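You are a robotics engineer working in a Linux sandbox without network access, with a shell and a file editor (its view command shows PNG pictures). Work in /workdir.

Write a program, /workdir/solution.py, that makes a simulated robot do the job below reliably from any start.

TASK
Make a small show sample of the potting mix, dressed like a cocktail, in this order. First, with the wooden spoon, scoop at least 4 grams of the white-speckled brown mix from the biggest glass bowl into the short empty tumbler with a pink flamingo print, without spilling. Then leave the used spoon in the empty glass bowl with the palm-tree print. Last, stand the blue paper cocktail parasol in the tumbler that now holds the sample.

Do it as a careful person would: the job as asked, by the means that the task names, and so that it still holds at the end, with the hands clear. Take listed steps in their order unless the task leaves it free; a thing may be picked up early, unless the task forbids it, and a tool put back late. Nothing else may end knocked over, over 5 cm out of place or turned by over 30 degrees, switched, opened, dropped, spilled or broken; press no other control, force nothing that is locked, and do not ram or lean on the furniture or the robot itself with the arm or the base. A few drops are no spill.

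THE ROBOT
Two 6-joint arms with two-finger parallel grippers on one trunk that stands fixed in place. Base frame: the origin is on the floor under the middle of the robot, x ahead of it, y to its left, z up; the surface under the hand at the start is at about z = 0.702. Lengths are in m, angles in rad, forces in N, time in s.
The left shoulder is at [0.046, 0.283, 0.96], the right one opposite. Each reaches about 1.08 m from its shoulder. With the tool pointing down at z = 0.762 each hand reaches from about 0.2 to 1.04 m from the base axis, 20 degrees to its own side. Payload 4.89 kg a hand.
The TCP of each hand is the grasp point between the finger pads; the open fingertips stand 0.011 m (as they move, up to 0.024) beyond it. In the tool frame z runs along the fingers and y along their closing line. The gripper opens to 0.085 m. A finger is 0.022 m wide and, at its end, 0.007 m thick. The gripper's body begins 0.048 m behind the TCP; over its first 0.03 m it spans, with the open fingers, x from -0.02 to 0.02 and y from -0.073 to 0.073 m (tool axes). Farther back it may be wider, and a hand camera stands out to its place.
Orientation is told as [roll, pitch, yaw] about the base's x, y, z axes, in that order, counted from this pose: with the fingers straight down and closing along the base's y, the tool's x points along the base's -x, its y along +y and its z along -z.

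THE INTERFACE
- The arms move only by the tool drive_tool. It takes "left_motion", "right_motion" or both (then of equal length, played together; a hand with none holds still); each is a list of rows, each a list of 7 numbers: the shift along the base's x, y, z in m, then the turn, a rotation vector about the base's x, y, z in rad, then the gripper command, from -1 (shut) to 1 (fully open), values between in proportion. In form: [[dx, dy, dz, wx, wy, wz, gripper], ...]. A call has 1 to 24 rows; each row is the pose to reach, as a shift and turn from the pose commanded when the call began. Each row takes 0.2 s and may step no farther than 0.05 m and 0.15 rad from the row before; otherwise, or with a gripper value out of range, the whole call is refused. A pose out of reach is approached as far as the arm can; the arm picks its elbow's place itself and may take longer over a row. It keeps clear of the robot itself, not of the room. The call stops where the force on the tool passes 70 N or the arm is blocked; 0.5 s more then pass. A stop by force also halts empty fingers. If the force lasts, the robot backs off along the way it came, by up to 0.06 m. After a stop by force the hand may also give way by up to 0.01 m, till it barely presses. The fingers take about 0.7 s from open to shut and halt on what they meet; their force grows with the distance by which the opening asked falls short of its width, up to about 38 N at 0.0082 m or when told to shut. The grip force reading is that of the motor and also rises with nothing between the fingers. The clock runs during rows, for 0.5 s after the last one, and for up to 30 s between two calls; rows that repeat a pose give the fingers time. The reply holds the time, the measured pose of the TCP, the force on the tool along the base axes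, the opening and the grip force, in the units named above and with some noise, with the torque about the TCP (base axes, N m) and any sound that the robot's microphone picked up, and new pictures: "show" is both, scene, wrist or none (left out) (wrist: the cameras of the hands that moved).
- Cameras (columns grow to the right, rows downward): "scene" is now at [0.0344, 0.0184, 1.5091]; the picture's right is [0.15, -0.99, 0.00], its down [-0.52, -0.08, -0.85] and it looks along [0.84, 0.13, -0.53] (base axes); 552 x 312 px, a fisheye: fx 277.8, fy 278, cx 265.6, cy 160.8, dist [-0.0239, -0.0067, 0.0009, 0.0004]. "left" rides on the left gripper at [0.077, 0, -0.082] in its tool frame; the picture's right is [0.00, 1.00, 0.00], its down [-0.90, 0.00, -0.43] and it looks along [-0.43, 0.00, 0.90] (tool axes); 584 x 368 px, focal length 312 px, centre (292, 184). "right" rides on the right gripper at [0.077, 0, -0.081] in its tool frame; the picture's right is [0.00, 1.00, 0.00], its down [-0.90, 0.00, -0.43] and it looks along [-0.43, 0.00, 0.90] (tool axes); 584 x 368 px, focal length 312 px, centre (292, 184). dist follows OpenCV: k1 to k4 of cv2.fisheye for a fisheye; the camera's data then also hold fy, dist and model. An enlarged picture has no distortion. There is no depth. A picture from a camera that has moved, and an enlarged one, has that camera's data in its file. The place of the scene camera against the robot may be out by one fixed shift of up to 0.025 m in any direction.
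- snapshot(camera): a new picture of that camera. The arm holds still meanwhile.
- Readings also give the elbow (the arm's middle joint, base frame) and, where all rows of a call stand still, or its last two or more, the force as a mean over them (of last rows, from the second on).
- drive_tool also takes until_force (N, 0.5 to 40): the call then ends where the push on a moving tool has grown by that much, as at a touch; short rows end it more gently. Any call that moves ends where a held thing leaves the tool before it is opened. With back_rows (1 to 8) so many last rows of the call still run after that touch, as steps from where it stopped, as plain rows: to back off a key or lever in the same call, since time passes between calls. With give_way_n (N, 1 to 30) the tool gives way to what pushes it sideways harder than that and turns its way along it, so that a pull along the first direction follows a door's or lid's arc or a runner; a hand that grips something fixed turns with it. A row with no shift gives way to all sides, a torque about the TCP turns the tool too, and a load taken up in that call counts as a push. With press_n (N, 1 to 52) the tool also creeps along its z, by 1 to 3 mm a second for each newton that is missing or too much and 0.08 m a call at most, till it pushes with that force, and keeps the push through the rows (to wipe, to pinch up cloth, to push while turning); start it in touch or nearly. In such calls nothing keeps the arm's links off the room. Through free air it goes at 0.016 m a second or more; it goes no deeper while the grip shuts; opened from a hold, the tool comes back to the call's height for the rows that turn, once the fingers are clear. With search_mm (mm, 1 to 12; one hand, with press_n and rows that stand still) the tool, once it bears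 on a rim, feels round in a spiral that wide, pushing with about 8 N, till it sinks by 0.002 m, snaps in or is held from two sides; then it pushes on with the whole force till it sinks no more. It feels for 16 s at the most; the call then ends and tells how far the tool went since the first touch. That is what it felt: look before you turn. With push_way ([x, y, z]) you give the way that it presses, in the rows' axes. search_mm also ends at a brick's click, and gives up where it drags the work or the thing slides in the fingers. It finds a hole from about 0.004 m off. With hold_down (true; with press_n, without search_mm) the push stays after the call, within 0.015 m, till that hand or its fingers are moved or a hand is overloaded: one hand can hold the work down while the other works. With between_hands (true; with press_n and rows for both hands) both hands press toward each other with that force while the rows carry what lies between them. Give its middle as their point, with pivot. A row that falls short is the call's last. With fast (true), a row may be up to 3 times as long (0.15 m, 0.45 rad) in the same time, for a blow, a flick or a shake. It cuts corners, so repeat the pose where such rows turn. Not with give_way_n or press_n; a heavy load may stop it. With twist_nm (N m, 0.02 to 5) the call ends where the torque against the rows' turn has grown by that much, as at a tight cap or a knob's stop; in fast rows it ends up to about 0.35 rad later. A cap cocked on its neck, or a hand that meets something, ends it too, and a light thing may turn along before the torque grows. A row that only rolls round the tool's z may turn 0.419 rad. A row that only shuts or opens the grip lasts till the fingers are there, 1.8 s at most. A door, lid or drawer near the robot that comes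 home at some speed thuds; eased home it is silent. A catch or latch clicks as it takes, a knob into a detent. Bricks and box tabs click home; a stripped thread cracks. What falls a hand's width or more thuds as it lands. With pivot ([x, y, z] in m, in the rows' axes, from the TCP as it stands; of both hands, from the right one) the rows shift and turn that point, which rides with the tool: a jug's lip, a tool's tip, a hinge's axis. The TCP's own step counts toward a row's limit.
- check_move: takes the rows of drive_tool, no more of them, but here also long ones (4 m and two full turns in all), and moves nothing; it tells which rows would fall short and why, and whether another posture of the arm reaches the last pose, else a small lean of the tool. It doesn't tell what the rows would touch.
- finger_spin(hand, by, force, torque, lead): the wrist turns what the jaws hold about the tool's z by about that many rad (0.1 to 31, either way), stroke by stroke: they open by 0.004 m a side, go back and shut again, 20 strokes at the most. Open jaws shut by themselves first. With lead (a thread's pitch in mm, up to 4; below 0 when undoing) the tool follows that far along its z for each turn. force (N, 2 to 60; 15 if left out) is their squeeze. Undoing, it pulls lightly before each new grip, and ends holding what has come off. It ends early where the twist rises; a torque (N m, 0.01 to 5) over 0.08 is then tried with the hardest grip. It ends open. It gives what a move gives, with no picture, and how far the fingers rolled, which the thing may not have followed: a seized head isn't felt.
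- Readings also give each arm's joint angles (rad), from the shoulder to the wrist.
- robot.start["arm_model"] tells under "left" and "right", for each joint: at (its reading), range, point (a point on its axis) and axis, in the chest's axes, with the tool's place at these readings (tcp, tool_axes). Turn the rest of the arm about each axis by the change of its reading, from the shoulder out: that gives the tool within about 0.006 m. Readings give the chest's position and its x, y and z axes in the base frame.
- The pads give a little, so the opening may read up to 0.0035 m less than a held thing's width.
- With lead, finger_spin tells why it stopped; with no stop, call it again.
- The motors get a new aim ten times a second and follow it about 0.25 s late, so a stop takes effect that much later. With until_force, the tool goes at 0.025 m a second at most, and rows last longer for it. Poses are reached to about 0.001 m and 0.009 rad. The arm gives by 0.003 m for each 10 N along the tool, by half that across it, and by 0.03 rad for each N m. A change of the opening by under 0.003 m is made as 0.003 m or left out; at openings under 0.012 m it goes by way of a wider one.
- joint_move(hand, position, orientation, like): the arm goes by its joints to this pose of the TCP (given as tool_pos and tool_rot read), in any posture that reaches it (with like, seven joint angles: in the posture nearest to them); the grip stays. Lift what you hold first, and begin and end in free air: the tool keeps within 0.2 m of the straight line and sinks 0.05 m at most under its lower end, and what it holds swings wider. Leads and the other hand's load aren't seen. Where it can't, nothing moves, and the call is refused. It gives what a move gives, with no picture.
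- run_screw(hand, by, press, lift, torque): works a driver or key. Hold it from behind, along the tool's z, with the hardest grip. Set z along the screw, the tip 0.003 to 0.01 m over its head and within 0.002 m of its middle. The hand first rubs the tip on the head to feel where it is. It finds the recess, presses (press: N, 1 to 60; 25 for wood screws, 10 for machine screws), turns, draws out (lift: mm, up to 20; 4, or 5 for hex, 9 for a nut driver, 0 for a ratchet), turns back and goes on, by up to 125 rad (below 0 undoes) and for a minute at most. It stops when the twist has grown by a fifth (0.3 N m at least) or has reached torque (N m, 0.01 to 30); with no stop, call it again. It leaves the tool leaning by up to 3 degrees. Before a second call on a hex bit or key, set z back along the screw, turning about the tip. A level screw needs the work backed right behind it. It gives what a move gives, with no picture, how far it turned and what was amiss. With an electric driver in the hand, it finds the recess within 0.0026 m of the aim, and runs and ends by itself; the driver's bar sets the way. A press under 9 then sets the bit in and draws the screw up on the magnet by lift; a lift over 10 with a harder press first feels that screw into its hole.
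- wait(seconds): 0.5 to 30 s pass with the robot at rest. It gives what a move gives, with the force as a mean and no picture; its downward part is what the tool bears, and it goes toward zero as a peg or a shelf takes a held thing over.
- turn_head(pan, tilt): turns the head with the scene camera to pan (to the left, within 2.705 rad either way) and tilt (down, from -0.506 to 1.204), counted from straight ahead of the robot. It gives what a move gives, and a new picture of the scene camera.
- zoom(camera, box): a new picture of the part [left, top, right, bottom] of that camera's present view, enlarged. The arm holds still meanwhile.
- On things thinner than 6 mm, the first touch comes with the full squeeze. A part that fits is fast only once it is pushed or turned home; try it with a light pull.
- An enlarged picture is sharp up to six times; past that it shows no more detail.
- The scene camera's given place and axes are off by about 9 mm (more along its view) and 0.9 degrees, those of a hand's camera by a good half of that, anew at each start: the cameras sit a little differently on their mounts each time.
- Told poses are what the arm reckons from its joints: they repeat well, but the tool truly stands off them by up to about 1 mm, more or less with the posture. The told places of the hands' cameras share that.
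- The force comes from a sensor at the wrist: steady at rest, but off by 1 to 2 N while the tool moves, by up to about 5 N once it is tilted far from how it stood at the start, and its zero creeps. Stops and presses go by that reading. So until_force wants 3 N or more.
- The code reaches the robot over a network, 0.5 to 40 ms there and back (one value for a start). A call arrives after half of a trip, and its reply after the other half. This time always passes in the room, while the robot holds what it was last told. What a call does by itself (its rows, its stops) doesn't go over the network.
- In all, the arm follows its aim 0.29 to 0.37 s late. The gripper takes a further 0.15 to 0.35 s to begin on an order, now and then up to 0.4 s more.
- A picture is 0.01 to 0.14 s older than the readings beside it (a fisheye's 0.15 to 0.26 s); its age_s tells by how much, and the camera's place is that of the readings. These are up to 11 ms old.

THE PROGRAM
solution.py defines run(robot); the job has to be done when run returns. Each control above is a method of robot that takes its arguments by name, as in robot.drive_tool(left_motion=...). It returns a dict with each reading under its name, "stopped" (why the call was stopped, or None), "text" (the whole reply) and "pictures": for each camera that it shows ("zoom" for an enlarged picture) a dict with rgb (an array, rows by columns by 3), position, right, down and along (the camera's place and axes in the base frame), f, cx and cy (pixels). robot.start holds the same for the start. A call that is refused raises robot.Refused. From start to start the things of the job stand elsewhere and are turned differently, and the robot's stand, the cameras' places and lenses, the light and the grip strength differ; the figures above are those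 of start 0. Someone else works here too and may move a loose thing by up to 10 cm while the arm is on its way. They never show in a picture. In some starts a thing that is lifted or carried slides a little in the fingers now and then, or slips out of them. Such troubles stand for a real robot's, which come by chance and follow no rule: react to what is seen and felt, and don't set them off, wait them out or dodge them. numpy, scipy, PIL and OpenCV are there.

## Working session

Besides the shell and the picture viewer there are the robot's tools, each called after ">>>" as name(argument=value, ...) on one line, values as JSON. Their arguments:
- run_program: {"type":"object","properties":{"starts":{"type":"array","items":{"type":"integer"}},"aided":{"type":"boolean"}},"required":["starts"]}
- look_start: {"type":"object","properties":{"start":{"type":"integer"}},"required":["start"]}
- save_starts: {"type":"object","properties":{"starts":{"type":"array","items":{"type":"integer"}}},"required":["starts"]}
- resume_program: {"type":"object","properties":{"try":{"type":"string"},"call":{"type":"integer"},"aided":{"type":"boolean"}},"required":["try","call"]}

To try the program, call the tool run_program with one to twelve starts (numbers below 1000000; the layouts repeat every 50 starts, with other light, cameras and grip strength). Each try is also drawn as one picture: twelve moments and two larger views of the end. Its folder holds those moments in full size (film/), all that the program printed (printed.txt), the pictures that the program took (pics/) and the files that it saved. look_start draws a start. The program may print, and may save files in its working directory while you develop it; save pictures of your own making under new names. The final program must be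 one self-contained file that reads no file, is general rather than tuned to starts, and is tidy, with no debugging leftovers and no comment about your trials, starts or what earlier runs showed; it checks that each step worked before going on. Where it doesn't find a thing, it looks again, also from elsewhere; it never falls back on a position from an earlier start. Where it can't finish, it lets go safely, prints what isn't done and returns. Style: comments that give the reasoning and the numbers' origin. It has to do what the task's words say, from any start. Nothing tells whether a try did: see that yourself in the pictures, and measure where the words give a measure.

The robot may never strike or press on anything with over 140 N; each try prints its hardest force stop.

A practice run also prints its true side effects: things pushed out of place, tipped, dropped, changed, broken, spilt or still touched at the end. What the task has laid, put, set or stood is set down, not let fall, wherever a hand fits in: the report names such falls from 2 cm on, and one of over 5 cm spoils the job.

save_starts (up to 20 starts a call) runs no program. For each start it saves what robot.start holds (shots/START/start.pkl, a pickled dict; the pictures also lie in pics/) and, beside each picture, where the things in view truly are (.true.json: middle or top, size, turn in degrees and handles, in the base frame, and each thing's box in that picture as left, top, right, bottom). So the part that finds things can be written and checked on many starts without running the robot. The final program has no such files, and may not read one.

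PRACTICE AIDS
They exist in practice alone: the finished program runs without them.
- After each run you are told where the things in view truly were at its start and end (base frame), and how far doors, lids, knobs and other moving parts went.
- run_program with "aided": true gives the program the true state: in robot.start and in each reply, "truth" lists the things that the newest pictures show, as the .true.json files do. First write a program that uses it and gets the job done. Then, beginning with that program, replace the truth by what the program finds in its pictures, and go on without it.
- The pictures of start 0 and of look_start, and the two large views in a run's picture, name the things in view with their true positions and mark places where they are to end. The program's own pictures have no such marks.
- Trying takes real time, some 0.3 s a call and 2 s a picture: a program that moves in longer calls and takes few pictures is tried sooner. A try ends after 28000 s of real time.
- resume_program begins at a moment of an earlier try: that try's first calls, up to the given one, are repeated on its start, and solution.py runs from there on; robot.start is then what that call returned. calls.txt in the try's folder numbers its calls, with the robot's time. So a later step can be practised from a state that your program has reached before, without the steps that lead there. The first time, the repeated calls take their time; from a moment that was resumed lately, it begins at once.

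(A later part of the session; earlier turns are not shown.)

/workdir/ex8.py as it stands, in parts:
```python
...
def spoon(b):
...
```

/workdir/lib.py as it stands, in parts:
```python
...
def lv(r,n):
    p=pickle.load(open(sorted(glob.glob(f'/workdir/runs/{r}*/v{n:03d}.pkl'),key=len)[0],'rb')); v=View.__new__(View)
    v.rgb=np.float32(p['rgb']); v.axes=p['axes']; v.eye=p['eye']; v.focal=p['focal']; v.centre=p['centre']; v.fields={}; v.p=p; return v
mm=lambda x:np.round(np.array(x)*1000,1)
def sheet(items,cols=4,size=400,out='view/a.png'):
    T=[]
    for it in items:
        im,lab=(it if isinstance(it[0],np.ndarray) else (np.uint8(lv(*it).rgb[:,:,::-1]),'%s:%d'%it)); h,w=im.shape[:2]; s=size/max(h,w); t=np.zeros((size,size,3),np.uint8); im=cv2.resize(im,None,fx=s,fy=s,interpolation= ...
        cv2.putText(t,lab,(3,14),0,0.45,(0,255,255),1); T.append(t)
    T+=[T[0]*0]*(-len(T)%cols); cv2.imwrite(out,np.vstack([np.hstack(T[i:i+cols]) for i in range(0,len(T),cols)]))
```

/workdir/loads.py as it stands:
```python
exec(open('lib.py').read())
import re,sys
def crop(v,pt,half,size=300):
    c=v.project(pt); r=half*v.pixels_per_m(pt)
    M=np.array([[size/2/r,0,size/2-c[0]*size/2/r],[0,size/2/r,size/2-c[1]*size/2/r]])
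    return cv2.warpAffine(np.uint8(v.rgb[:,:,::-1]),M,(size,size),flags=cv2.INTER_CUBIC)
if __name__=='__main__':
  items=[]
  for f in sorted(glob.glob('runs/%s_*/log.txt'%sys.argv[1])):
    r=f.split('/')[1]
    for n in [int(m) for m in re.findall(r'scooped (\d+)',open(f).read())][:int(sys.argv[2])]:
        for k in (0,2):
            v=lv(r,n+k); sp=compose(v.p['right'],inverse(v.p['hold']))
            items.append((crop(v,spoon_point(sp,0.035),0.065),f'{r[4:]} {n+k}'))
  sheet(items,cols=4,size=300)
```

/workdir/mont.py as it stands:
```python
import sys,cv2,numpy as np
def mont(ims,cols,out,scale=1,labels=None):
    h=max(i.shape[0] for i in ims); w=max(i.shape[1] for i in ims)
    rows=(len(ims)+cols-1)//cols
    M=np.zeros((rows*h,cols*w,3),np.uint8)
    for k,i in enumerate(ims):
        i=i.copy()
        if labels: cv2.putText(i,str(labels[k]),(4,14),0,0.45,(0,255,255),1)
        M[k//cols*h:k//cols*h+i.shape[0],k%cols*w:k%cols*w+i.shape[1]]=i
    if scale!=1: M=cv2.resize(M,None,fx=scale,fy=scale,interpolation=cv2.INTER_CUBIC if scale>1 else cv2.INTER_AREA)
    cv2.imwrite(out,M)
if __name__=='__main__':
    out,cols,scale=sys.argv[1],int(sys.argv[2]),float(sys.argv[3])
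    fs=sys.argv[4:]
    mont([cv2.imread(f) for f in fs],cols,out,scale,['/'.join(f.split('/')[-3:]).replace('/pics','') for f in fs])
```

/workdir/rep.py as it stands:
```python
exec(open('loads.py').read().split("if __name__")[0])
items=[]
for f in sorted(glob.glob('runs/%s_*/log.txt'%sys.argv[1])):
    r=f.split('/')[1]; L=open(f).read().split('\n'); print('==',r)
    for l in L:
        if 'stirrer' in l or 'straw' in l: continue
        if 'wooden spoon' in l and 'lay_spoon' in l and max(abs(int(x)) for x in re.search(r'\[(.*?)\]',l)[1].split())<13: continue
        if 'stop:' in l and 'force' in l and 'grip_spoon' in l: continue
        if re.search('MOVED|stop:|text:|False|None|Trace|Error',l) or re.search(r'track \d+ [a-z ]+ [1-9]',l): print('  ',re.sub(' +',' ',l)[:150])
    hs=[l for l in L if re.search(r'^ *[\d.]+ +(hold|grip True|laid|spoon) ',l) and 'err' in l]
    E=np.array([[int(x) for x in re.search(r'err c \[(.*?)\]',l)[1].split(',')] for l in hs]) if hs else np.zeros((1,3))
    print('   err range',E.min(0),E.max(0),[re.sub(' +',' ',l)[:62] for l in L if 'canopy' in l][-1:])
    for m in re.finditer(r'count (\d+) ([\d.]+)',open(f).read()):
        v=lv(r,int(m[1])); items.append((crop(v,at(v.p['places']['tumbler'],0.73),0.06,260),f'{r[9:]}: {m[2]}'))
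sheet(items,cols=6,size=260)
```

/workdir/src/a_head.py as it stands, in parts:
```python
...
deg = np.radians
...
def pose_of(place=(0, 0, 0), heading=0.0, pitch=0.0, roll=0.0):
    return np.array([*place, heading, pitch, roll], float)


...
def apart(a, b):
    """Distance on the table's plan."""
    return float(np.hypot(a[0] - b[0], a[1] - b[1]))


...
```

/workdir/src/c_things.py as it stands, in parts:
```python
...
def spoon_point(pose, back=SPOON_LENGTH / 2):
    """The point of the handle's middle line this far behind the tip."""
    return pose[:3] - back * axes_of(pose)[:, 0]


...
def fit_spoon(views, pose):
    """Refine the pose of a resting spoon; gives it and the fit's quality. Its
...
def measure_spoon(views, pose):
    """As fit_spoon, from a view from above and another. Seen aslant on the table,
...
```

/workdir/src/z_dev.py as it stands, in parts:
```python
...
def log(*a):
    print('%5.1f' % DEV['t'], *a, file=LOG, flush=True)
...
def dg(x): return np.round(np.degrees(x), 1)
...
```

>>> run_program(starts=[322,323,324,325,326,327,328,329,350,351,352,353], aided=true)

```text
start 322: the program ran to its end; ended at 432 s after 523 calls; force stops 0; side effects: none; picture: runs/096_start322/film.png
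truly, at the start (base frame, m): wooden spoon middle [0.595, -0.115, 0.71], turned 88.0 degrees; big palm-print bowl middle [0.95, -0.056, 0.758], turned -90.0 degrees; flamingo tumbler middle [0.37, -0.001, 0.745], turned -80.0 degrees; medium palm-print bowl middle [0.725, -0.125, 0.742], turned -85.0 degrees; paper cocktail parasol middle [0.971, 0.169, 0.83], turned -85.0 degrees; small nursery pot middle [0.645, -0.37, 0.744], turned -90.0 degrees; plain glass tumbler middle [0.665, 0.375, 0.745], turned -20.0 degrees; small flamingo bowl middle [0.76, 0.245, 0.738], turned -35.0 degrees; palm-print tumbler middle [0.79, 0.385, 0.745], turned 0.0 degrees; flour scoop middle [0.615, 0.18, 0.723], turned -86.0 degrees; potted climbing plant middle [0.84, -0.32, 0.815], turned -90.0 degrees; flamingo stirrer middle [0.988, 0.179, 0.808], turned -89.0 degrees; small palm-print bowl middle [0.775, 0.075, 0.738], turned -70.0 degrees; spotted paper straw middle [0.992, 0.165, 0.825], turned -88.0 degrees; potted tradescantia middle [0.959, 0.308, 0.863], turned -90.0 degrees
truly, at the end (base frame, m): wooden spoon middle [0.708, -0.181, 0.787], turned 11.0 degrees; big palm-print bowl middle [0.95, -0.056, 0.758], turned -90.0 degrees; flamingo tumbler middle [0.37, -0.001, 0.745], turned -80.0 degrees; medium palm-print bowl middle [0.785, -0.173, 0.742], turned -84.0 degrees; paper cocktail parasol middle [0.971, 0.169, 0.83], turned -85.0 degrees
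truly, parts that move: left table drawer slides from 0 (shut) to 300 (open) mm: 0 at the start, 0 to 0 on the way, 0 at the end; right table drawer slides from 0 (shut) to 300 (open) mm: 0 at the start, 0 to 0 on the way, 0 at the end; kitchen scale tare button slides from 0 (shut) to 2 (open) mm: -0 at the start, -0 to -0 on the way, -0 at the end
count 11.4
count 15.8
Stopped: the spoon is nowhere to be seen. Not done: leave the spoon in the empty bowl; stand the parasol in the tumbler

start 323: the program ran to its end; ended at 250 s after 314 calls; force stops 0; side effects: none; picture: runs/096_start323/film.png
truly, at the start (base frame, m): wooden spoon middle [0.545, -0.115, 0.71], turned 88.0 degrees; big palm-print bowl middle [0.9, -0.055, 0.758], turned -90.0 degrees; flamingo tumbler middle [0.417, 0.034, 0.745], turned -131.0 degrees; medium palm-print bowl middle [0.675, -0.125, 0.742], turned -85.0 degrees; paper cocktail parasol middle [0.921, 0.17, 0.83], turned -85.0 degrees; small nursery pot middle [0.595, -0.37, 0.744], turned -90.0 degrees; potted climbing plant middle [0.79, -0.32, 0.815], turned -90.0 degrees; flour scoop middle [0.565, 0.18, 0.723], turned -86.0 degrees; plain glass tumbler middle [0.615, 0.375, 0.745], turned -20.0 degrees; small flamingo bowl middle [0.71, 0.245, 0.738], turned -35.0 degrees; small palm-print bowl middle [0.725, 0.075, 0.738], turned -70.0 degrees; palm-print tumbler middle [0.74, 0.385, 0.745], turned 0.0 degrees; kitchen scale middle [0.635, -0.575, 0.711], turned -90.0 degrees
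truly, at the end (base frame, m): wooden spoon middle [0.602, -0.151, 0.789], turned 19.0 degrees; big palm-print bowl middle [0.9, -0.055, 0.758], turned -90.0 degrees; flamingo tumbler middle [0.417, 0.034, 0.745], turned -131.0 degrees; medium palm-print bowl middle [0.675, -0.125, 0.742], turned -85.0 degrees; paper cocktail parasol middle [0.397, 0.02, 0.76], turned -85.0 degrees; small nursery pot middle [0.595, -0.37, 0.744], turned -90.0 degrees; plain glass tumbler middle [0.615, 0.375, 0.745], turned -20.0 degrees
truly, parts that move: kitchen scale tare button slides from 0 (shut) to 2 (open) mm: -0 at the start, -0 to -0 on the way, -0 at the end; left table drawer slides from 0 (shut) to 300 (open) mm: 0 at the start, 0 to 0 on the way, 0 at the end; right table drawer slides from 0 (shut) to 300 (open) mm: 0 at the start, 0 to 0 on the way, 0 at the end; pull-out reading board slides from 0 (shut) to 150 (open) mm: 150 at the start, 150 to 150 on the way, 150 at the end
count 15.8
Done.

start 324: the program ran to its end; ended at 257 s after 313 calls; force stops 0; side effects: none; picture: runs/096_start324/film.png
truly, at the start (base frame, m): wooden spoon middle [0.495, -0.165, 0.71], turned 88.0 degrees; big palm-print bowl middle [0.85, -0.106, 0.758], turned -90.0 degrees; flamingo tumbler middle [0.331, -0.001, 0.745], turned 174.0 degrees; medium palm-print bowl middle [0.625, -0.175, 0.742], turned -85.0 degrees; paper cocktail parasol middle [0.871, 0.119, 0.83], turned -85.0 degrees; potted climbing plant middle [0.74, -0.37, 0.815], turned -90.0 degrees; small flamingo bowl middle [0.66, 0.195, 0.738], turned -35.0 degrees; plain glass tumbler middle [0.565, 0.325, 0.745], turned -20.0 degrees; palm-print tumbler middle [0.69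, 0.335, 0.745], turned 0.0 degrees; small nursery pot middle [0.545, -0.42, 0.744], turned -90.0 degrees; flour scoop middle [0.515, 0.13, 0.723], turned -86.0 degrees; flamingo stirrer middle [0.888, 0.129, 0.808], turned -89.0 degrees; potted tradescantia middle [0.859, 0.259, 0.863], turned -90.0 degrees; small palm-print bowl middle [0.675, 0.025, 0.738], turned -70.0 degrees; tall flamingo glass middle [0.879, 0.12, 0.782], turned -90.0 degrees; flamingo tumbler middle [0.929, -0.26, 0.745], turned -90.0 degrees
truly, at the end (base frame, m): wooden spoon middle [0.551, -0.195, 0.788], turned 16.0 degrees; big palm-print bowl middle [0.85, -0.106, 0.758], turned -90.0 degrees; flamingo tumbler middle [0.331, -0.001, 0.745], turned 174.0 degrees; medium palm-print bowl middle [0.625, -0.175, 0.742], turned -85.0 degrees; paper cocktail parasol middle [0.31, -0.016, 0.76], turned -86.0 degrees; small nursery pot middle [0.545, -0.42, 0.744], turned -90.0 degrees; plain glass tumbler middle [0.565, 0.325, 0.745], turned -20.0 degrees
truly, parts that move: left table drawer slides from 0 (shut) to 300 (open) mm: 0 at the start, 0 to 0 on the way, 0 at the end; pull-out reading board slides from 0 (shut) to 150 (open) mm: 150 at the start, 150 to 150 on the way, 150 at the end
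count 13.4
Done.

start 325: the program ran to its end; ended at 246 s after 313 calls; force stops 0; side effects: none; picture: runs/096_start325/film.png
truly, at the start (base frame, m): wooden spoon middle [0.545, -0.115, 0.71], turned 88.0 degrees; big palm-print bowl middle [0.9, -0.056, 0.758], turned -90.0 degrees; flamingo tumbler middle [0.342, 0.027, 0.745], turned 54.0 degrees; medium palm-print bowl middle [0.675, -0.125, 0.742], turned -85.0 degrees; paper cocktail parasol middle [0.921, 0.169, 0.83], turned -85.0 degrees; potted climbing plant middle [0.79, -0.32, 0.815], turned -90.0 degrees; small flamingo bowl middle [0.71, 0.245, 0.738], turned -35.0 degrees; small nursery pot middle [0.595, -0.37, 0.744], turned -90.0 degrees; flour scoop middle [0.565, 0.18, 0.723], turned -86.0 degrees; plain glass tumbler middle [0.615, 0.375, 0.745], turned -20.0 degrees; small palm-print bowl middle [0.725, 0.075, 0.738], turned -70.0 degrees; palm-print tumbler middle [0.74, 0.385, 0.745], turned 0.0 degrees; potted tradescantia middle [0.909, 0.308, 0.863], turned -90.0 degrees; tall flamingo glass middle [0.929, 0.17, 0.782], turned -90.0 degrees; kitchen scale middle [0.635, -0.575, 0.711], turned -90.0 degrees; flamingo tumbler middle [0.979, -0.21, 0.745], turned -90.0 degrees
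truly, at the end (base frame, m): wooden spoon middle [0.603, -0.151, 0.788], turned 19.0 degrees; big palm-print bowl middle [0.9, -0.056, 0.758], turned -90.0 degrees; flamingo tumbler middle [0.342, 0.027, 0.745], turned 54.0 degrees; medium palm-print bowl middle [0.675, -0.125, 0.742], turned -85.0 degrees; paper cocktail parasol middle [0.322, 0.014, 0.759], turned -84.0 degrees; small nursery pot middle [0.595, -0.37, 0.744], turned -90.0 degrees; plain glass tumbler middle [0.615, 0.375, 0.745], turned -20.0 degrees
truly, parts that move: kitchen scale tare button slides from 0 (shut) to 2 (open) mm: -0 at the start, -0 to -0 on the way, -0 at the end; left table drawer slides from 0 (shut) to 300 (open) mm: 0 at the start, 0 to 0 on the way, 0 at the end
count 15.7
Done.

start 326: the program ran to its end; ended at 244 s after 312 calls; force stops 0; side effects: none; picture: runs/096_start326/film.png
truly, at the start (base frame, m): wooden spoon middle [0.427, -0.085, 0.71], turned -70.0 degrees; big palm-print bowl middle [0.85, -0.005, 0.758], turned -90.0 degrees; flamingo tumbler middle [0.263, 0.011, 0.745], turned -56.0 degrees; medium palm-print bowl middle [0.625, -0.075, 0.742], turned -85.0 degrees; paper cocktail parasol middle [0.871, 0.22, 0.83], turned -85.0 degrees; small flamingo bowl middle [0.66, 0.295, 0.738], turned -35.0 degrees; flamingo stirrer middle [0.888, 0.229, 0.808], turned -89.0 degrees; spotted paper straw middle [0.892, 0.215, 0.825], turned -88.0 degrees; small palm-print bowl middle [0.675, 0.125, 0.738], turned -70.0 degrees; palm-print tumbler middle [0.69, 0.435, 0.745], turned 0.0 degrees; potted tradescantia middle [0.859, 0.359, 0.863], turned -90.0 degrees; plain glass tumbler middle [0.565, 0.425, 0.745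], turned -20.0 degrees; flour scoop middle [0.515, 0.23, 0.723], turned -86.0 degrees; tall flamingo glass middle [0.879, 0.221, 0.782], turned -90.0 degrees; small nursery pot middle [0.545, -0.32, 0.744], turned -90.0 degrees; potted climbing plant middle [0.74, -0.27, 0.815], turned -90.0 degrees
truly, at the end (base frame, m): wooden spoon middle [0.554, -0.108, 0.789], turned 25.0 degrees; big palm-print bowl middle [0.85, -0.005, 0.758], turned -90.0 degrees; flamingo tumbler middle [0.263, 0.011, 0.745], turned -56.0 degrees; medium palm-print bowl middle [0.625, -0.075, 0.742], turned -85.0 degrees; paper cocktail parasol middle [0.243, -0.002, 0.76], turned -85.0 degrees; plain glass tumbler middle [0.565, 0.425, 0.745], turned -20.0 degrees; small nursery pot middle [0.545, -0.32, 0.744], turned -90.0 degrees; kitchen scale tare button middle [0.499, -0.58, 0.721], slid to -0.0 (shut 0.0, open 0.002)
truly, parts that move: kitchen scale tare button slides from 0 (shut) to 2 (open) mm: -0 at the start, -0 to -0 on the way, -0 at the end; left table drawer slides from 0 (shut) to 300 (open) mm: 0 at the start, 0 to 0 on the way, 0 at the end; right table drawer slides from 0 (shut) to 300 (open) mm: 0 at the start, 0 to 0 on the way, 0 at the end; pull-out reading board slides from 0 (shut) to 150 (open) mm: 150 at the start, 150 to 150 on the way, 150 at the end
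count 13.6
Done.

start 327: the program ran to its end; ended at 300 s after 585 calls; force stops 0; side effects: none; picture: runs/096_start327/film.png
truly, at the start (base frame, m): wooden spoon middle [0.595, -0.115, 0.71], turned 88.0 degrees; big palm-print bowl middle [1.013, -0.02, 0.758], turned -95.0 degrees; flamingo tumbler middle [0.488, 0.017, 0.745], turned 149.0 degrees; medium palm-print bowl middle [0.725, -0.125, 0.742], turned -85.0 degrees; paper cocktail parasol middle [0.971, 0.169, 0.83], turned -85.0 degrees; plain glass tumbler middle [0.665, 0.375, 0.745], turned -20.0 degrees; small flamingo bowl middle [0.76, 0.245, 0.738], turned -35.0 degrees; small nursery pot middle [0.645, -0.37, 0.744], turned -90.0 degrees; flour scoop middle [0.615, 0.18, 0.723], turned -86.0 degrees; palm-print tumbler middle [0.79, 0.385, 0.745], turned 0.0 degrees; potted climbing plant middle [0.84, -0.32, 0.815], turned -90.0 degrees; small palm-print bowl middle [0.775, 0.075, 0.738], turned -70.0 degrees; potted tradescantia middle [0.959, 0.308, 0.863], turned -90.0 degrees
truly, at the end (base frame, m): wooden spoon middle [0.652, -0.153, 0.789], turned 18.0 degrees; big palm-print bowl middle [1.013, -0.02, 0.758], turned -95.0 degrees; flamingo tumbler middle [0.488, 0.017, 0.745], turned 149.0 degrees; medium palm-print bowl middle [0.725, -0.125, 0.742], turned -85.0 degrees; paper cocktail parasol middle [0.466, 0.003, 0.76], turned -90.0 degrees
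truly, parts that move: left table drawer slides from 0 (shut) to 300 (open) mm: 0 at the start, 0 to 0 on the way, 0 at the end; right table drawer slides from 0 (shut) to 300 (open) mm: 0 at the start, 0 to 0 on the way, 0 at the end
count 13.1
Done.

start 328: the program ran to its end; ended at 256 s after 345 calls; force stops 0; side effects: none; picture: runs/096_start328/film.png
truly, at the start (base frame, m): wooden spoon middle [0.545, -0.115, 0.71], turned 88.0 degrees; big palm-print bowl middle [0.9, -0.056, 0.758], turned -90.0 degrees; flamingo tumbler middle [0.321, -0.037, 0.745], turned 145.0 degrees; medium palm-print bowl middle [0.675, -0.125, 0.742], turned -85.0 degrees; paper cocktail parasol middle [0.921, 0.169, 0.83], turned -85.0 degrees; flour scoop middle [0.565, 0.18, 0.723], turned -86.0 degrees; small nursery pot middle [0.595, -0.37, 0.744], turned -90.0 degrees; small flamingo bowl middle [0.71, 0.245, 0.738], turned -35.0 degrees; plain glass tumbler middle [0.615, 0.375, 0.745], turned -20.0 degrees; potted climbing plant middle [0.79, -0.32, 0.815], turned -90.0 degrees; small palm-print bowl middle [0.725, 0.075, 0.738], turned -70.0 degrees; palm-print tumbler middle [0.74, 0.385, 0.745], turned 0.0 degrees
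truly, at the end (base frame, m): wooden spoon middle [0.601, -0.15, 0.789], turned 19.0 degrees; big palm-print bowl middle [0.9, -0.056, 0.758], turned -90.0 degrees; flamingo tumbler middle [0.321, -0.037, 0.745], turned 145.0 degrees; medium palm-print bowl middle [0.675, -0.125, 0.742], turned -85.0 degrees; paper cocktail parasol middle [0.3, -0.05, 0.76], turned -87.0 degrees; small nursery pot middle [0.595, -0.37, 0.744], turned -90.0 degrees; plain glass tumbler middle [0.615, 0.375, 0.745], turned -20.0 degrees
truly, parts that move: kitchen scale tare button slides from 0 (shut) to 2 (open) mm: -0 at the start, -0 to -0 on the way, -0 at the end; left table drawer slides from 0 (shut) to 300 (open) mm: 0 at the start, 0 to 0 on the way, 0 at the end; right table drawer slides from 0 (shut) to 300 (open) mm: 0 at the start, 0 to 0 on the way, 0 at the end; pull-out reading board slides from 0 (shut) to 150 (open) mm: 150 at the start, 150 to 150 on the way, 150 at the end
count 13.6
Done.

start 329: the program ran to its end; ended at 444 s after 548 calls; force stops 0; side effects: none; picture: runs/096_start329/film.png
truly, at the start (base frame, m): wooden spoon middle [0.493, -0.104, 0.71], turned 110.0 degrees; big palm-print bowl middle [0.9, -0.006, 0.758], turned -90.0 degrees; flamingo tumbler middle [0.305, 0.066, 0.745], turned -140.0 degrees; medium palm-print bowl middle [0.675, -0.075, 0.742], turned -85.0 degrees; paper cocktail parasol middle [0.921, 0.219, 0.83], turned -85.0 degrees; potted climbing plant middle [0.79, -0.27, 0.815], turned -90.0 degrees; small nursery pot middle [0.595, -0.32, 0.744], turned -90.0 degrees; flour scoop middle [0.565, 0.23, 0.723], turned -86.0 degrees; plain glass tumbler middle [0.615, 0.425,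 0.745], turned -20.0 degrees; small flamingo bowl middle [0.71, 0.295, 0.738], turned -35.0 degrees; palm-print tumbler middle [0.74, 0.435, 0.745], turned 0.0 degrees; small palm-print bowl middle [0.725, 0.125, 0.738], turned -70.0 degrees; flamingo tumbler middle [0.979, -0.16, 0.745], turned -90.0 degrees; kitchen scale middle [0.635, -0.525, 0.711], turned -90.0 degrees
truly, at the end (base frame, m): wooden spoon middle [0.604, -0.107, 0.789], turned 23.0 degrees; big palm-print bowl middle [0.9, -0.006, 0.758], turned -90.0 degrees; flamingo tumbler middle [0.305, 0.066, 0.745], turned -140.0 degrees; medium palm-print bowl middle [0.675, -0.075, 0.742], turned -85.0 degrees; paper cocktail parasol middle [0.286, 0.055, 0.759], turned 32.0 degrees; plain glass tumbler middle [0.615, 0.425, 0.745], turned -20.0 degrees; small nursery pot middle [0.595, -0.32, 0.744], turned -90.0 degrees; kitchen scale tare button middle [0.549, -0.58, 0.721], slid to -0.0 (shut 0.0, open 0.002)
truly, parts that move: kitchen scale tare button slides from 0 (shut) to 2 (open) mm: -0 at the start, -0 to -0 on the way, -0 at the end; left table drawer slides from 0 (shut) to 300 (open) mm: 0 at the start, 0 to 0 on the way, 0 at the end; right table drawer slides from 0 (shut) to 300 (open) mm: 0 at the start, 0 to 0 on the way, 0 at the end; pull-out reading board slides from 0 (shut) to 150 (open) mm: 150 at the start, 150 to 150 on the way, 150 at the end
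count 0.0
count 14.8
Done.

start 350: the program ran to its end; ended at 256 s after 313 calls; force stops 0; side effects: none; picture: runs/096_start350/film.png
truly, at the start (base frame, m): wooden spoon middle [0.545, -0.165, 0.71], turned 88.0 degrees; big palm-print bowl middle [0.9, -0.105, 0.758], turned -90.0 degrees; flamingo tumbler middle [0.387, -0.022, 0.745], turned 75.0 degrees; medium palm-print bowl middle [0.675, -0.175, 0.742], turned -85.0 degrees; paper cocktail parasol middle [0.921, 0.12, 0.83], turned -85.0 degrees; small flamingo bowl middle [0.71, 0.195, 0.738], turned -35.0 degrees; plain glass tumbler middle [0.615, 0.325, 0.745], turned -20.0 degrees; small nursery pot middle [0.595, -0.42, 0.744], turned -90.0 degrees; flour scoop middle [0.565, 0.13, 0.723], turned -86.0 degrees; palm-print tumbler middle [0.74, 0.335, 0.745], turned 0.0 degrees; potted climbing plant middle [0.79, -0.37, 0.815], turned -90.0 degrees; small palm-print bowl middle [0.725, 0.025, 0.738], turned -70.0 degrees; flamingo stirrer middle [0.938, 0.129, 0.808], turned -89.0 degrees; spotted paper straw middle [0.942, 0.115, 0.825], turned -88.0 degrees; potted tradescantia middle [0.909, 0.259, 0.863], turned -90.0 degrees; tall flamingo glass middle [0.929, 0.121, 0.782], turned -90.0 degrees
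truly, at the end (base frame, m): wooden spoon middle [0.6, -0.196, 0.789], turned 15.0 degrees; big palm-print bowl middle [0.9, -0.105, 0.758], turned -90.0 degrees; flamingo tumbler middle [0.387, -0.022, 0.745], turned 75.0 degrees; medium palm-print bowl middle [0.675, -0.175, 0.742], turned -85.0 degrees; paper cocktail parasol middle [0.366, -0.036, 0.76], turned -87.0 degrees; small nursery pot middle [0.595, -0.42, 0.744], turned -90.0 degrees
truly, parts that move: left table drawer slides from 0 (shut) to 300 (open) mm: 0 at the start, 0 to 0 on the way, 0 at the end; right table drawer slides from 0 (shut) to 300 (open) mm: 0 at the start, 0 to 0 on the way, 0 at the end; pull-out reading board slides from 0 (shut) to 150 (open) mm: 150 at the start, 150 to 150 on the way, 150 at the end
count 15.8
Done.

start 351: the program ran to its end; ended at 320 s after 401 calls; force stops 0; side effects: none; picture: runs/096_start351/film.png
truly, at the start (base frame, m): wooden spoon middle [0.545, -0.115, 0.71], turned 88.0 degrees; big palm-print bowl middle [0.9, -0.056, 0.758], turned -90.0 degrees; flamingo tumbler middle [0.391, 0.049, 0.745], turned -131.0 degrees; medium palm-print bowl middle [0.675, -0.125, 0.742], turned -85.0 degrees; paper cocktail parasol middle [0.921, 0.169, 0.83], turned -85.0 degrees; plain glass tumbler middle [0.615, 0.375, 0.745], turned -20.0 degrees; small flamingo bowl middle [0.71, 0.245, 0.738], turned -35.0 degrees; flour scoop middle [0.565, 0.18, 0.723], turned -86.0 degrees; palm-print tumbler middle [0.74, 0.385, 0.745], turned 0.0 degrees; small nursery pot middle [0.595, -0.37, 0.744], turned -90.0 degrees; potted climbing plant middle [0.79, -0.32, 0.815], turned -90.0 degrees; small palm-print bowl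 middle [0.725, 0.075, 0.738], turned -70.0 degrees; flamingo stirrer middle [0.938, 0.179, 0.808], turned -89.0 degrees; spotted paper straw middle [0.942, 0.165, 0.825], turned -88.0 degrees; potted tradescantia middle [0.909, 0.308, 0.863], turned -90.0 degrees
truly, at the end (base frame, m): wooden spoon middle [0.601, -0.151, 0.789], turned 19.0 degrees; big palm-print bowl middle [0.9, -0.056, 0.758], turned -90.0 degrees; flamingo tumbler middle [0.391, 0.049, 0.745], turned -131.0 degrees; medium palm-print bowl middle [0.675, -0.125, 0.742], turned -85.0 degrees; paper cocktail parasol middle [0.368, 0.035, 0.76], turned -125.0 degrees; small nursery pot middle [0.595, -0.37, 0.744], turned -90.0 degrees; plain glass tumbler middle [0.615, 0.375, 0.745], turned -20.0 degrees
truly, parts that move: kitchen scale tare button slides from 0 (shut) to 2 (open) mm: -0 at the start, -0 to -0 on the way, -0 at the end; left table drawer slides from 0 (shut) to 300 (open) mm: 0 at the start, 0 to 0 on the way, 0 at the end; right table drawer slides from 0 (shut) to 300 (open) mm: 0 at the start, 0 to 0 on the way, 0 at the end; pull-out reading board slides from 0 (shut) to 150 (open) mm: 150 at the start, 150 to 150 on the way, 150 at the end
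count 12.3
Done.

start 352: the program ran to its end; ended at 244 s after 318 calls; force stops 0; side effects: none; picture: runs/096_start352/film.png
truly, at the start (base frame, m): wooden spoon middle [0.595, -0.165, 0.71], turned 88.0 degrees; big palm-print bowl middle [0.95, -0.106, 0.758], turned -90.0 degrees; flamingo tumbler middle [0.448, 0.01, 0.745], turned -57.0 degrees; medium palm-print bowl middle [0.725, -0.175, 0.742], turned -85.0 degrees; paper cocktail parasol middle [0.971, 0.119, 0.83], turned -85.0 degrees; flour scoop middle [0.615, 0.13, 0.723], turned -86.0 degrees; small nursery pot middle [0.645, -0.42, 0.744], turned -90.0 degrees; small flamingo bowl middle [0.76, 0.195, 0.738], turned -35.0 degrees; plain glass tumbler middle [0.665, 0.325, 0.745], turned -20.0 degrees; potted climbing plant middle [0.84, -0.37, 0.815], turned -90.0 degrees; small palm-print bowl middle [0.775, 0.025, 0.738], turned -70.0 degrees
truly, at the end (base frame, m): wooden spoon middle [0.65, -0.195, 0.789], turned 14.0 degrees; big palm-print bowl middle [0.95, -0.106, 0.758], turned -90.0 degrees; flamingo tumbler middle [0.448, 0.01, 0.745], turned -57.0 degrees; medium palm-print bowl middle [0.725, -0.175, 0.742], turned -85.0 degrees; paper cocktail parasol middle [0.427, -0.002, 0.76], turned -84.0 degrees
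truly, parts that move: left table drawer slides from 0 (shut) to 300 (open) mm: 0 at the start, 0 to 0 on the way, 0 at the end; right table drawer slides from 0 (shut) to 300 (open) mm: 0 at the start, 0 to 0 on the way, 0 at the end; pull-out reading board slides from 0 (shut) to 150 (open) mm: 150 at the start, 150 to 150 on the way, 150 at the end
count 12.6
Done.

start 353: the program ran to its end; ended at 354 s after 398 calls; force stops 0; side effects: none; picture: runs/096_start353/film.png
truly, at the start (base frame, m): wooden spoon middle [0.421, -0.089, 0.71], turned 93.0 degrees; big palm-print bowl middle [0.85, -0.106, 0.758], turned -90.0 degrees; flamingo tumbler middle [0.283, -0.039, 0.745], turned -2.0 degrees; medium palm-print bowl middle [0.625, -0.175, 0.742], turned -85.0 degrees; paper cocktail parasol middle [0.871, 0.119, 0.83], turned -85.0 degrees; potted climbing plant middle [0.74, -0.37, 0.815], turned -90.0 degrees; small nursery pot middle [0.545, -0.42, 0.744], turned -90.0 degrees; small flamingo bowl middle [0.66, 0.195, 0.738], turned -35.0 degrees; plain glass tumbler middle [0.565, 0.325, 0.745], turned -20.0 degrees; flour scoop middle [0.515, 0.13, 0.723], turned -86.0 degrees; palm-print tumbler middle [0.69, 0.335, 0.745], turned 0.0 degrees; small palm-print bowl middle [0.675, 0.025, 0.738], turned -70.0 degrees; flamingo stirrer middle [0.888, 0.129, 0.808], turned -89.0 degrees; spotted paper straw middle [0.892, 0.115, 0.825], turned -88.0 degrees; kitchen scale middle [0.585, -0.625, 0.711], turned -90.0 degrees
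truly, at the end (base frame, m): wooden spoon middle [0.55, -0.197, 0.789], turned 15.0 degrees; big palm-print bowl middle [0.85, -0.106, 0.758], turned -90.0 degrees; flamingo tumbler middle [0.283, -0.039, 0.745], turned -2.0 degrees; medium palm-print bowl middle [0.625, -0.175, 0.742], turned -85.0 degrees; paper cocktail parasol middle [0.263, -0.051, 0.759], turned -85.0 degrees; small nursery pot middle [0.545, -0.42, 0.744], turned -90.0 degrees; plain glass tumbler middle [0.565, 0.325, 0.745], turned -20.0 degrees
truly, parts that move: left table drawer slides from 0 (shut) to 300 (open) mm: 0 at the start, 0 to 0 on the way, 0 at the end; pull-out reading board slides from 0 (shut) to 150 (open) mm: 150 at the start, 150 to 150 on the way, 150 at the end
count 11.4
count 20.6
Done.
```

```bash
cd /workdir && tail -32 runs/096_start322/log.txt | cut -c1-170; ls runs/096_start322/v*.pkl | tail -1; python3 rep.py 096 | grep -v 'None q\|force .*lay_spoon\|force stand_parasol>set_parasol\|thud' | cut -c1-170
```

```text
243.5   track 50 big bowl 0.0 q 0.41 [-1  1]
250.1 laid big bowl 19.9 err c [0, -2, -2] h [1, -2, 1]
254.2   track 51 tumbler 0.0 q 0.61 [1 0]
258.4 count 52 15.8
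262.4   track 53 empty bowl 0.0 q 0.38 [1 1]
262.4   track 53 big bowl 0.0 q 0.43 [-1  1]
262.4 spoon 53 [996 -40 749] [19.  23.5] q 0.42 err c [0, 0, 2] h [1, -1, 2]
265.1   track 55 empty bowl 0.0 q 0.36 [1 1]
265.1   track 55 big bowl 0.0 q 0.48 [-1  1]
265.1   still 55 True
266.6   track 56 empty bowl 0.0 q 0.38 [1 1]
266.6   track 56 big bowl 0.0 q 0.46 [-1  1]
266.6   still 56 True
268.1   track 57 empty bowl 0.0 q 0.45 [1 1]
268.1   track 57 big bowl 0.0 q 0.43 [-1  1]
268.1   still 57 True
269.6   track 58 empty bowl 0.0 q 0.44 [1 1]
269.6   track 58 big bowl 0.0 q 0.44 [-1  1]
269.6   still 58 True
271.2   track 59 empty bowl 0.0 q 0.43 [1 1]
271.2   track 59 big bowl 0.0 q 0.35 [-1  1]
271.2   still 59 True
273.1   track 60 empty bowl 0.0 q 0.37 [1 1]
273.1   track 60 big bowl 0.0 q 0.33 [-1  1]
273.1   still 60 True
275.6 grip True [-222   10] 10.0 [-222   10] 10.0 0.0125 err c [1, 0, 2] h [1, 0, 2]
282.9   hold 61 [-225   10] 8.6 q 0.33 err c [-3, 0, 2] h [-3, 0, 4]
282.9   track 61 empty bowl 0.0 q 0.32 [1 1]
285.3   track 62 empty bowl 0.0 q 0.40 [1 1]
291.1    * MOVED wooden spoon [-13   6 -66] tilt 121 leave_spoon>carry_spoon>lay_spoon
292.6 laid empty bowl 31.7 err c [1, 10, -8] h [3, 10, -15]
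431.6 end; real 511 s
runs/096_start322/v093.pkl
== 096_start322
    45.7 * MOVED medium palm-print bowl [ 9 -8 0] tilt 0 fill_tumbler>take_spoon_to_work>carry_spoon>grip_spoon>close_in
    46.9 * MOVED medium palm-print bowl [ 51 -40 0] tilt 0 fill_tumbler>take_spoon_to_work>carry_spoon>grip_spoon>close_in
    79.0 track 19 empty bowl 77 q 0.38 [1 1]
   291.1 * MOVED wooden spoon [-13 6 -66] tilt 121 leave_spoon>carry_spoon>lay_spoon
   err range [-4 -2 -8] [ 4 10  2] []
== 096_start323
   239.2 * MOVED paper cocktail parasol [-4 -2 0] tilt 14 stand_parasol>set_parasol
   err range [-3 -2 -5] [4 0 2] ['244.8 canopy 60 2 [389 17 789] 12.1 14 miss 0.2 [-1 -3 2]']
== 096_start324
   err range [-17  -2 -14] [2 1 2] ['251.2 canopy 60 2 [306 -20 789] 10.7 10 miss 0.3 [0 0 2]']
== 096_start325
   err range [-1 -1 -6] [6 0 2] ['240.8 canopy 60 2 [314 10 788] 12.9 15 miss 0.2 [0 2 2]']
== 096_start326
   err range [-3 -3 -7] [2 0 1] ['238.0 canopy 60 2 [238 -5 790] 11.1 14 miss 0.2 [0 0 2]']
== 096_start327
    66.0 track 17 big bowl 4 q 0.37 [3 0]
    79.2 track 20 big bowl 5 q 0.52 [ 7 -4]
    84.5 track 25 big bowl 4 q 0.41 [5 0]
    84.5 still 25 False
    85.6 grip False [-226 6] 44.0 [0 0] -0.0 0.0284
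    99.5 * MOVED wooden spoon [ 3 -4 0] tilt 20 fill_tumbler>take_spoon_to_work>grip_spoon
   176.5 track 43 big bowl 5 q 0.50 [ 6 -4]
   182.1 track 48 big bowl 5 q 0.39 [4 0]
   182.1 still 48 False
   183.3 grip False [-225 9] 30.0 [0 0] -0.0 0.028
   186.8 track 49 big bowl 4 q 0.52 [ 6 -3]
   193.6 track 55 big bowl 4 q 0.42 [4 1]
   193.6 still 55 False
   195.2 grip False [-225 9] 30.0 [0 0] -0.0 0.0276
   198.7 track 56 big bowl 5 q 0.51 [ 7 -3]
   204.4 track 61 big bowl 4 q 0.39 [ 3 -3]
   204.4 still 61 False
   205.8 grip False [-225 9] 30.0 [0 0] -0.0 0.028
   220.7 * MOVED wooden spoon [ 2 -4 0] tilt 25 leave_spoon>carry_spoon>grip_spoon
   263.6 parasol taken False 0.02 
   err range [-4 -2 -6] [4 4 0] ['294.8 canopy 93 2 [460 1 790] 11.5 10 miss 0.3 [-1 2 1]']
== 096_start328
   217.4 parasol taken False 0.02 
   err range [-5 -1 -6] [2 2 1] ['249.9 canopy 67 2 [295 -49 792] 10.2 12 miss 0.2 [5 1 0]']
== 096_start329
    60.3 stop: stopped in row 6 (right hand): the held fill_tumbler>take_spoon_to_work>carry_spoon
   280.1 stop: stopped in row 10 (left hand): the held stand_parasol>set_parasol>close_in
   312.7 easiest 1 None
   312.7 parasol set -150.0 False
   324.7 stop: stopped in row 6 (left hand): the force stand_parasol>lay_parasol
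   326.5 * MOVED paper cocktail parasol [-4 4 -7] tilt 70 stand_parasol>lay_parasol
   359.0 stop: stopped in row 6 (left hand): the held t stand_parasol>take_parasol
   392.6 stop: stopped in row 8 (left hand): the held t stand_parasol>set_parasol>close_in
   431.0 * MOVED paper cocktail parasol [ 4 2 -2] tilt 17 stand_parasol>set_parasol
   err range [-3 -2 -5] [2 1 1] ['439.0 canopy 111 2 [277 50 788] 14.4 17 miss 0.3 [-5 1 2]']
== 096_start350
   err range [-4 -2 -6] [4 1 1] ['249.9 canopy 60 2 [360 -40 791] 11.2 12 miss 0.3 [-2 1 1]']
== 096_start351
    48.7 * MOVED wooden spoon [-31 57 0] tilt 13 fill_tumbler>take_spoon_to_work>carry_spoon>grip_spoon>close_in
    48.7 still 14 False
    48.7 * MOVED wooden spoon [-14 32 0] tilt 0 fill_tumbler>take_spoon_to_work>carry_spoon>grip_spoon>close_in
    50.6 grip False [-250 18] 0.0 [0 0] -0.0 0.0276
   250.3 stop: stopped in row 15 (left hand): the held stand_parasol>set_parasol>close_in
   err range [-3 -2 -5] [8 1 3] ['315.0 canopy 79 2 [364 31 790] 9.2 9 miss 0.2 [0 1 2]']
== 096_start352
   err range [-3 -1 -6] [2 1 1] ['238.9 canopy 60 2 [421 -4 791] 11.8 12 miss 0.2 [-1 2 1]']
== 096_start353
   342.3 * MOVED paper cocktail parasol [-1 3 -3] tilt 18 stand_parasol>set_parasol
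   err range [-2 -3 -5] [10  1  4] ['348.3 canopy 78 2 [255 -53 787] 13.7 18 miss 0.2 [-2 -1 3]']
```

```bash
cd /workdir && python3 - <<'E'
exec(open('loads.py').read().split("if __name__")[0])
r='096_start322'
sheet([(np.uint8(lv(r,n).rgb[:,:,::-1]),str(n)) for n in (61,62,63,64,65,66,67,68,69)],cols=3,size=440)
print(lv(r,64).p['truth']['wooden spoon'])
E
```

```text
{'name': 'wooden spoon', 'centre': [0.708, -0.181, 0.787], 'size': [0.299, 0.048, 0.016], 'yaw': 11.0, 'tilt': 121, 'foot_top_z': [0.708, 0.866], 'handles': [[0.655, -0.193, 0.81]]}
```

View /workdir/view/a.png

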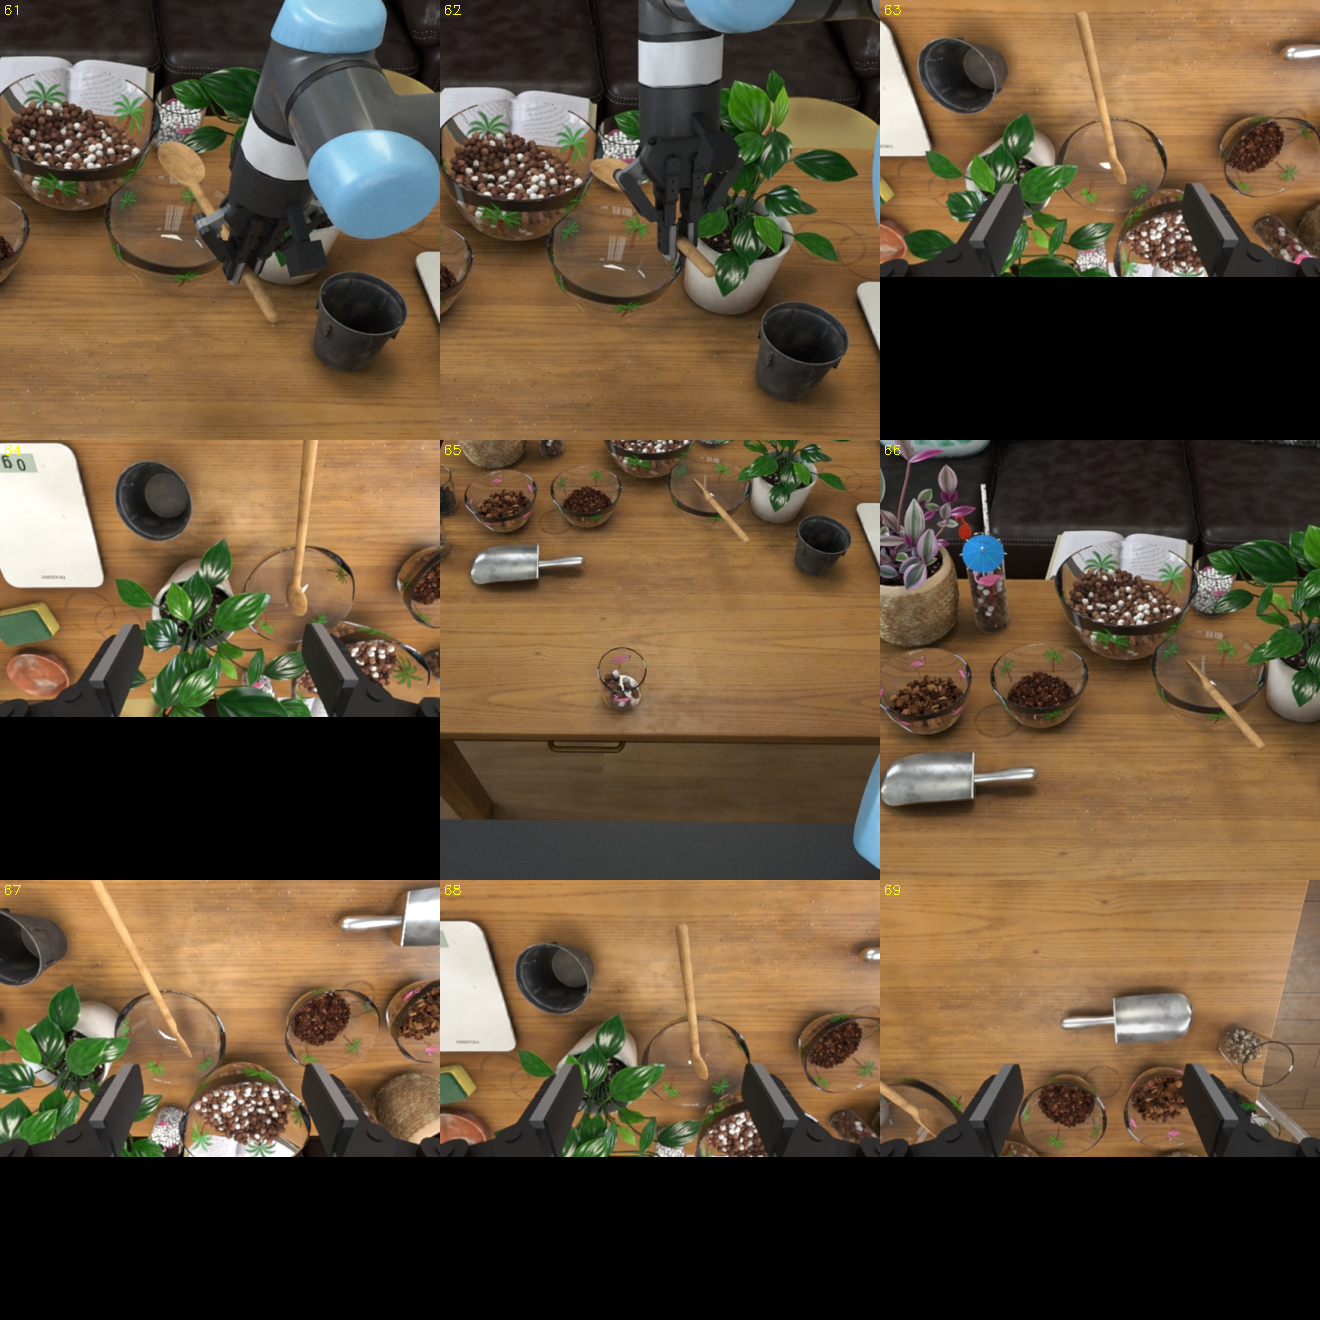

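```bash
cd /workdir && python3 - <<'E'
import glob,re
n=0
for f in sorted(glob.glob('runs/*/log.txt')):
    L=open(f).read()
    n+=len(re.findall('laid empty bowl',L))
    for m in re.finditer(r'.*MOVED wooden spoon.*tilt (\d+).*',L):
        if int(m[1])>40: print(f.split('/')[1], m[0][:150])
print(n)
E
grep -c "" /dev/null; grep "laid empty" runs/09[6]*/log.txt runs/085*/log.txt | cut -c1-110; grep -h "MOVED wooden.*leave_spoon>carry_spoon>lay_spoon" runs/0[6-9]*/log.txt | cut -c1-90 | tail -20
```

```text
077_start250 212.8    * MOVED wooden spoon [ -9   1 -63] tilt 64 leave_spoon>carry_spoon>lay_spoon
096_start322 291.1    * MOVED wooden spoon [-13   6 -66] tilt 121 leave_spoon>carry_spoon>lay_spoon
138
0
runs/096_start322/log.txt:292.6 laid empty bowl 31.7 err c [1, 10, -8] h [3, 10, -15]
runs/096_start323/log.txt:200.4 laid empty bowl 32.0 err c [1, 0, -5] h [1, 0, -5]
runs/096_start324/log.txt:206.5 laid empty bowl 32.0 err c [1, 0, -6] h [2, 1, -7]
runs/096_start325/log.txt:197.6 laid empty bowl 31.6 err c [2, -1, -6] h [3, 0, -6]
runs/096_start326/log.txt:195.6 laid empty bowl 31.9 err c [-2, -1, -7] h [-2, -1, -5]
runs/096_start327/log.txt:239.1 laid empty bowl 32.0 err c [-1, -1, -6] h [0, 0, -3]
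runs/096_start328/log.txt:193.6 laid empty bowl 32.0 err c [-1, 1, -6] h [-1, 2, -4]
runs/096_start329/log.txt:250.2 laid empty bowl 31.8 err c [2, -1, -5] h [2, 0, -4]
runs/096_start350/log.txt:204.2 laid empty bowl 31.6 err c [0, 0, -6] h [1, 0, -5]
runs/096_start351/log.txt:219.8 laid empty bowl 31.8 err c [3, 0, -5] h [3, 0, -2]
runs/096_start352/log.txt:196.0 laid empty bowl 31.9 err c [1, -1, -6] h [1, 0, -4]
runs/096_start353/log.txt:303.0 laid empty bowl 32.0 err c [4, -1, -5] h [4, 0, -2]
runs/085_start310/log.txt:205.8 laid empty bowl 32.1 err c [1, 0, -5] h [2, -1, -5]
runs/085_start311/log.txt:192.6 laid empty bowl 32.3 err c [2, 0, -3] h [3, 0, -1]
runs/085_start312/log.txt:267.3 laid empty bowl 31.8 err c [1, -1, -5] h [2, -1, -4]
runs/085_start313/log.txt:198.9 laid empty bowl 32.0 err c [1, -1, -4] h [2, 0, -2]
runs/085_start314/log.txt:197.9 laid empty bowl 31.9 err c [0, -1, -7] h [1, 0, -7]
runs/085_start315/log.txt:192.3 laid empty bowl 31.9 err c [1, 0, -5] h [1, -1, -3]
runs/085_start316/log.txt:196.3 laid empty bowl 32.2 err c [1, -1, -5] h [1, 0, -3]
runs/085_start317/log.txt:293.5 laid empty bowl 31.9 err c [0, -1, -6] h [0, 0, -5]
runs/085_start318/log.txt:263.7 laid empty bowl 32.0 err c [2, 0, -5] h [3, 0, -4]
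runs/085_start319/log.txt:195.1 laid empty bowl 31.7 err c [2, -1, -5] h [2, -1, -3]
runs/085_start320/log.txt:201.2 laid empty bowl 31.8 err c [0, 0, -6] h [1, 0, -3]
runs/085_start321/log.txt:295.6 laid empty bowl 31.9 err c [0, -2, -6] h [1, -2, -5]
265.8    * MOVED wooden spoon [-2 -1 -5] tilt 38 leave_spoon>carry_spoon>lay_spoon
197.4    * MOVED wooden spoon [ 1  0 -6] tilt 34 leave_spoon>carry_spoon>lay_spoon
196.4    * MOVED wooden spoon [-2 -1 -4] tilt 32 leave_spoon>carry_spoon>lay_spoon
190.9    * MOVED wooden spoon [-1  0 -6] tilt 34 leave_spoon>carry_spoon>lay_spoon
194.8    * MOVED wooden spoon [-1 -1 -5] tilt 34 leave_spoon>carry_spoon>lay_spoon
292.1    * MOVED wooden spoon [-1 -1 -8] tilt 33 leave_spoon>carry_spoon>lay_spoon
262.2    * MOVED wooden spoon [-3  0 -9] tilt 32 leave_spoon>carry_spoon>lay_spoon
193.7    * MOVED wooden spoon [-2 -1 -4] tilt 33 leave_spoon>carry_spoon>lay_spoon
199.7    * MOVED wooden spoon [-1  0 -6] tilt 34 leave_spoon>carry_spoon>lay_spoon
294.1    * MOVED wooden spoon [ 3 -1 -8] tilt 34 leave_spoon>carry_spoon>lay_spoon
291.1    * MOVED wooden spoon [-13   6 -66] tilt 121 leave_spoon>carry_spoon>lay_spoon
198.9    * MOVED wooden spoon [-1  0 -7] tilt 32 leave_spoon>carry_spoon>lay_spoon
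204.9    * MOVED wooden spoon [ 1  1 -9] tilt 30 leave_spoon>carry_spoon>lay_spoon
196.2    * MOVED wooden spoon [-2  0 -5] tilt 31 leave_spoon>carry_spoon>lay_spoon
237.6    * MOVED wooden spoon [-2 -1 -4] tilt 34 leave_spoon>carry_spoon>lay_spoon
248.8    * MOVED wooden spoon [-1  0 -6] tilt 33 leave_spoon>carry_spoon>lay_spoon
202.7    * MOVED wooden spoon [-2  0 -7] tilt 32 leave_spoon>carry_spoon>lay_spoon
218.4    * MOVED wooden spoon [-2 -1 -4] tilt 34 leave_spoon>carry_spoon>lay_spoon
194.5    * MOVED wooden spoon [ 1  0 -6] tilt 34 leave_spoon>carry_spoon>lay_spoon
301.4    * MOVED wooden spoon [-1 -2 -6] tilt 35 leave_spoon>carry_spoon>lay_spoon
```

```bash
cd /workdir && cat > t46.py <<'E'
exec(open('loads.py').read().split("if __name__")[0])
for r in sys.argv[1:]:
    L=open('runs/%s/log.txt'%r).read()
    fs=sorted(glob.glob('runs/%s/v*.pkl'%r)); 
    ns=[n for n in range(1,len(fs)+1) if 'leave_spoon>find_spoon' in lv(r,n).p['stack'] and lv(r,n).p['spoon'] is not None and apart(lv(r,n).p['spoon'],lv(r,n).p['places']['empty bowl'])<0.07][:2]
    vs=[lv(r,n) for n in ns]; g=vs[0].p['spoon']; print(r,ns,vs[0].p['truth']['wooden spoon']['tilt'],[v.p['cam'] for v in vs])
    for roll in range(-150,181,30):
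        f=fit_spoon(vs[:1],g+pose_of(roll=deg(roll))); f2=measure_spoon(vs,f[0])
        print('  %4d  %.2f %.2f'%(roll,f[1],f2[1]), mm(spoon_point(f2[0])-vs[0].p['truth']['wooden spoon']['centre']), dg(f2[0][3:]))
E
grep -n "mm\b" lib.py | head -3; python3 t46.py 096_start322 077_start250 096_start323
```

```text
26:mm=lambda x:np.round(np.array(x)*1000,1)
096_start322 [63, 64] 121 ['right', 'right']Traceback (most recent call last):
  File "/workdir/t46.py", line 9, in <module>
    print('  %4d  %.2f %.2f'%(roll,f[1],f2[1]), mm(spoon_point(f2[0])-vs[0].p['truth']['wooden spoon']['centre']), dg(f2[0][3:]))
                                                                                                                   ^^
NameError: name 'dg' is not defined. Did you mean: 'deg'?
```

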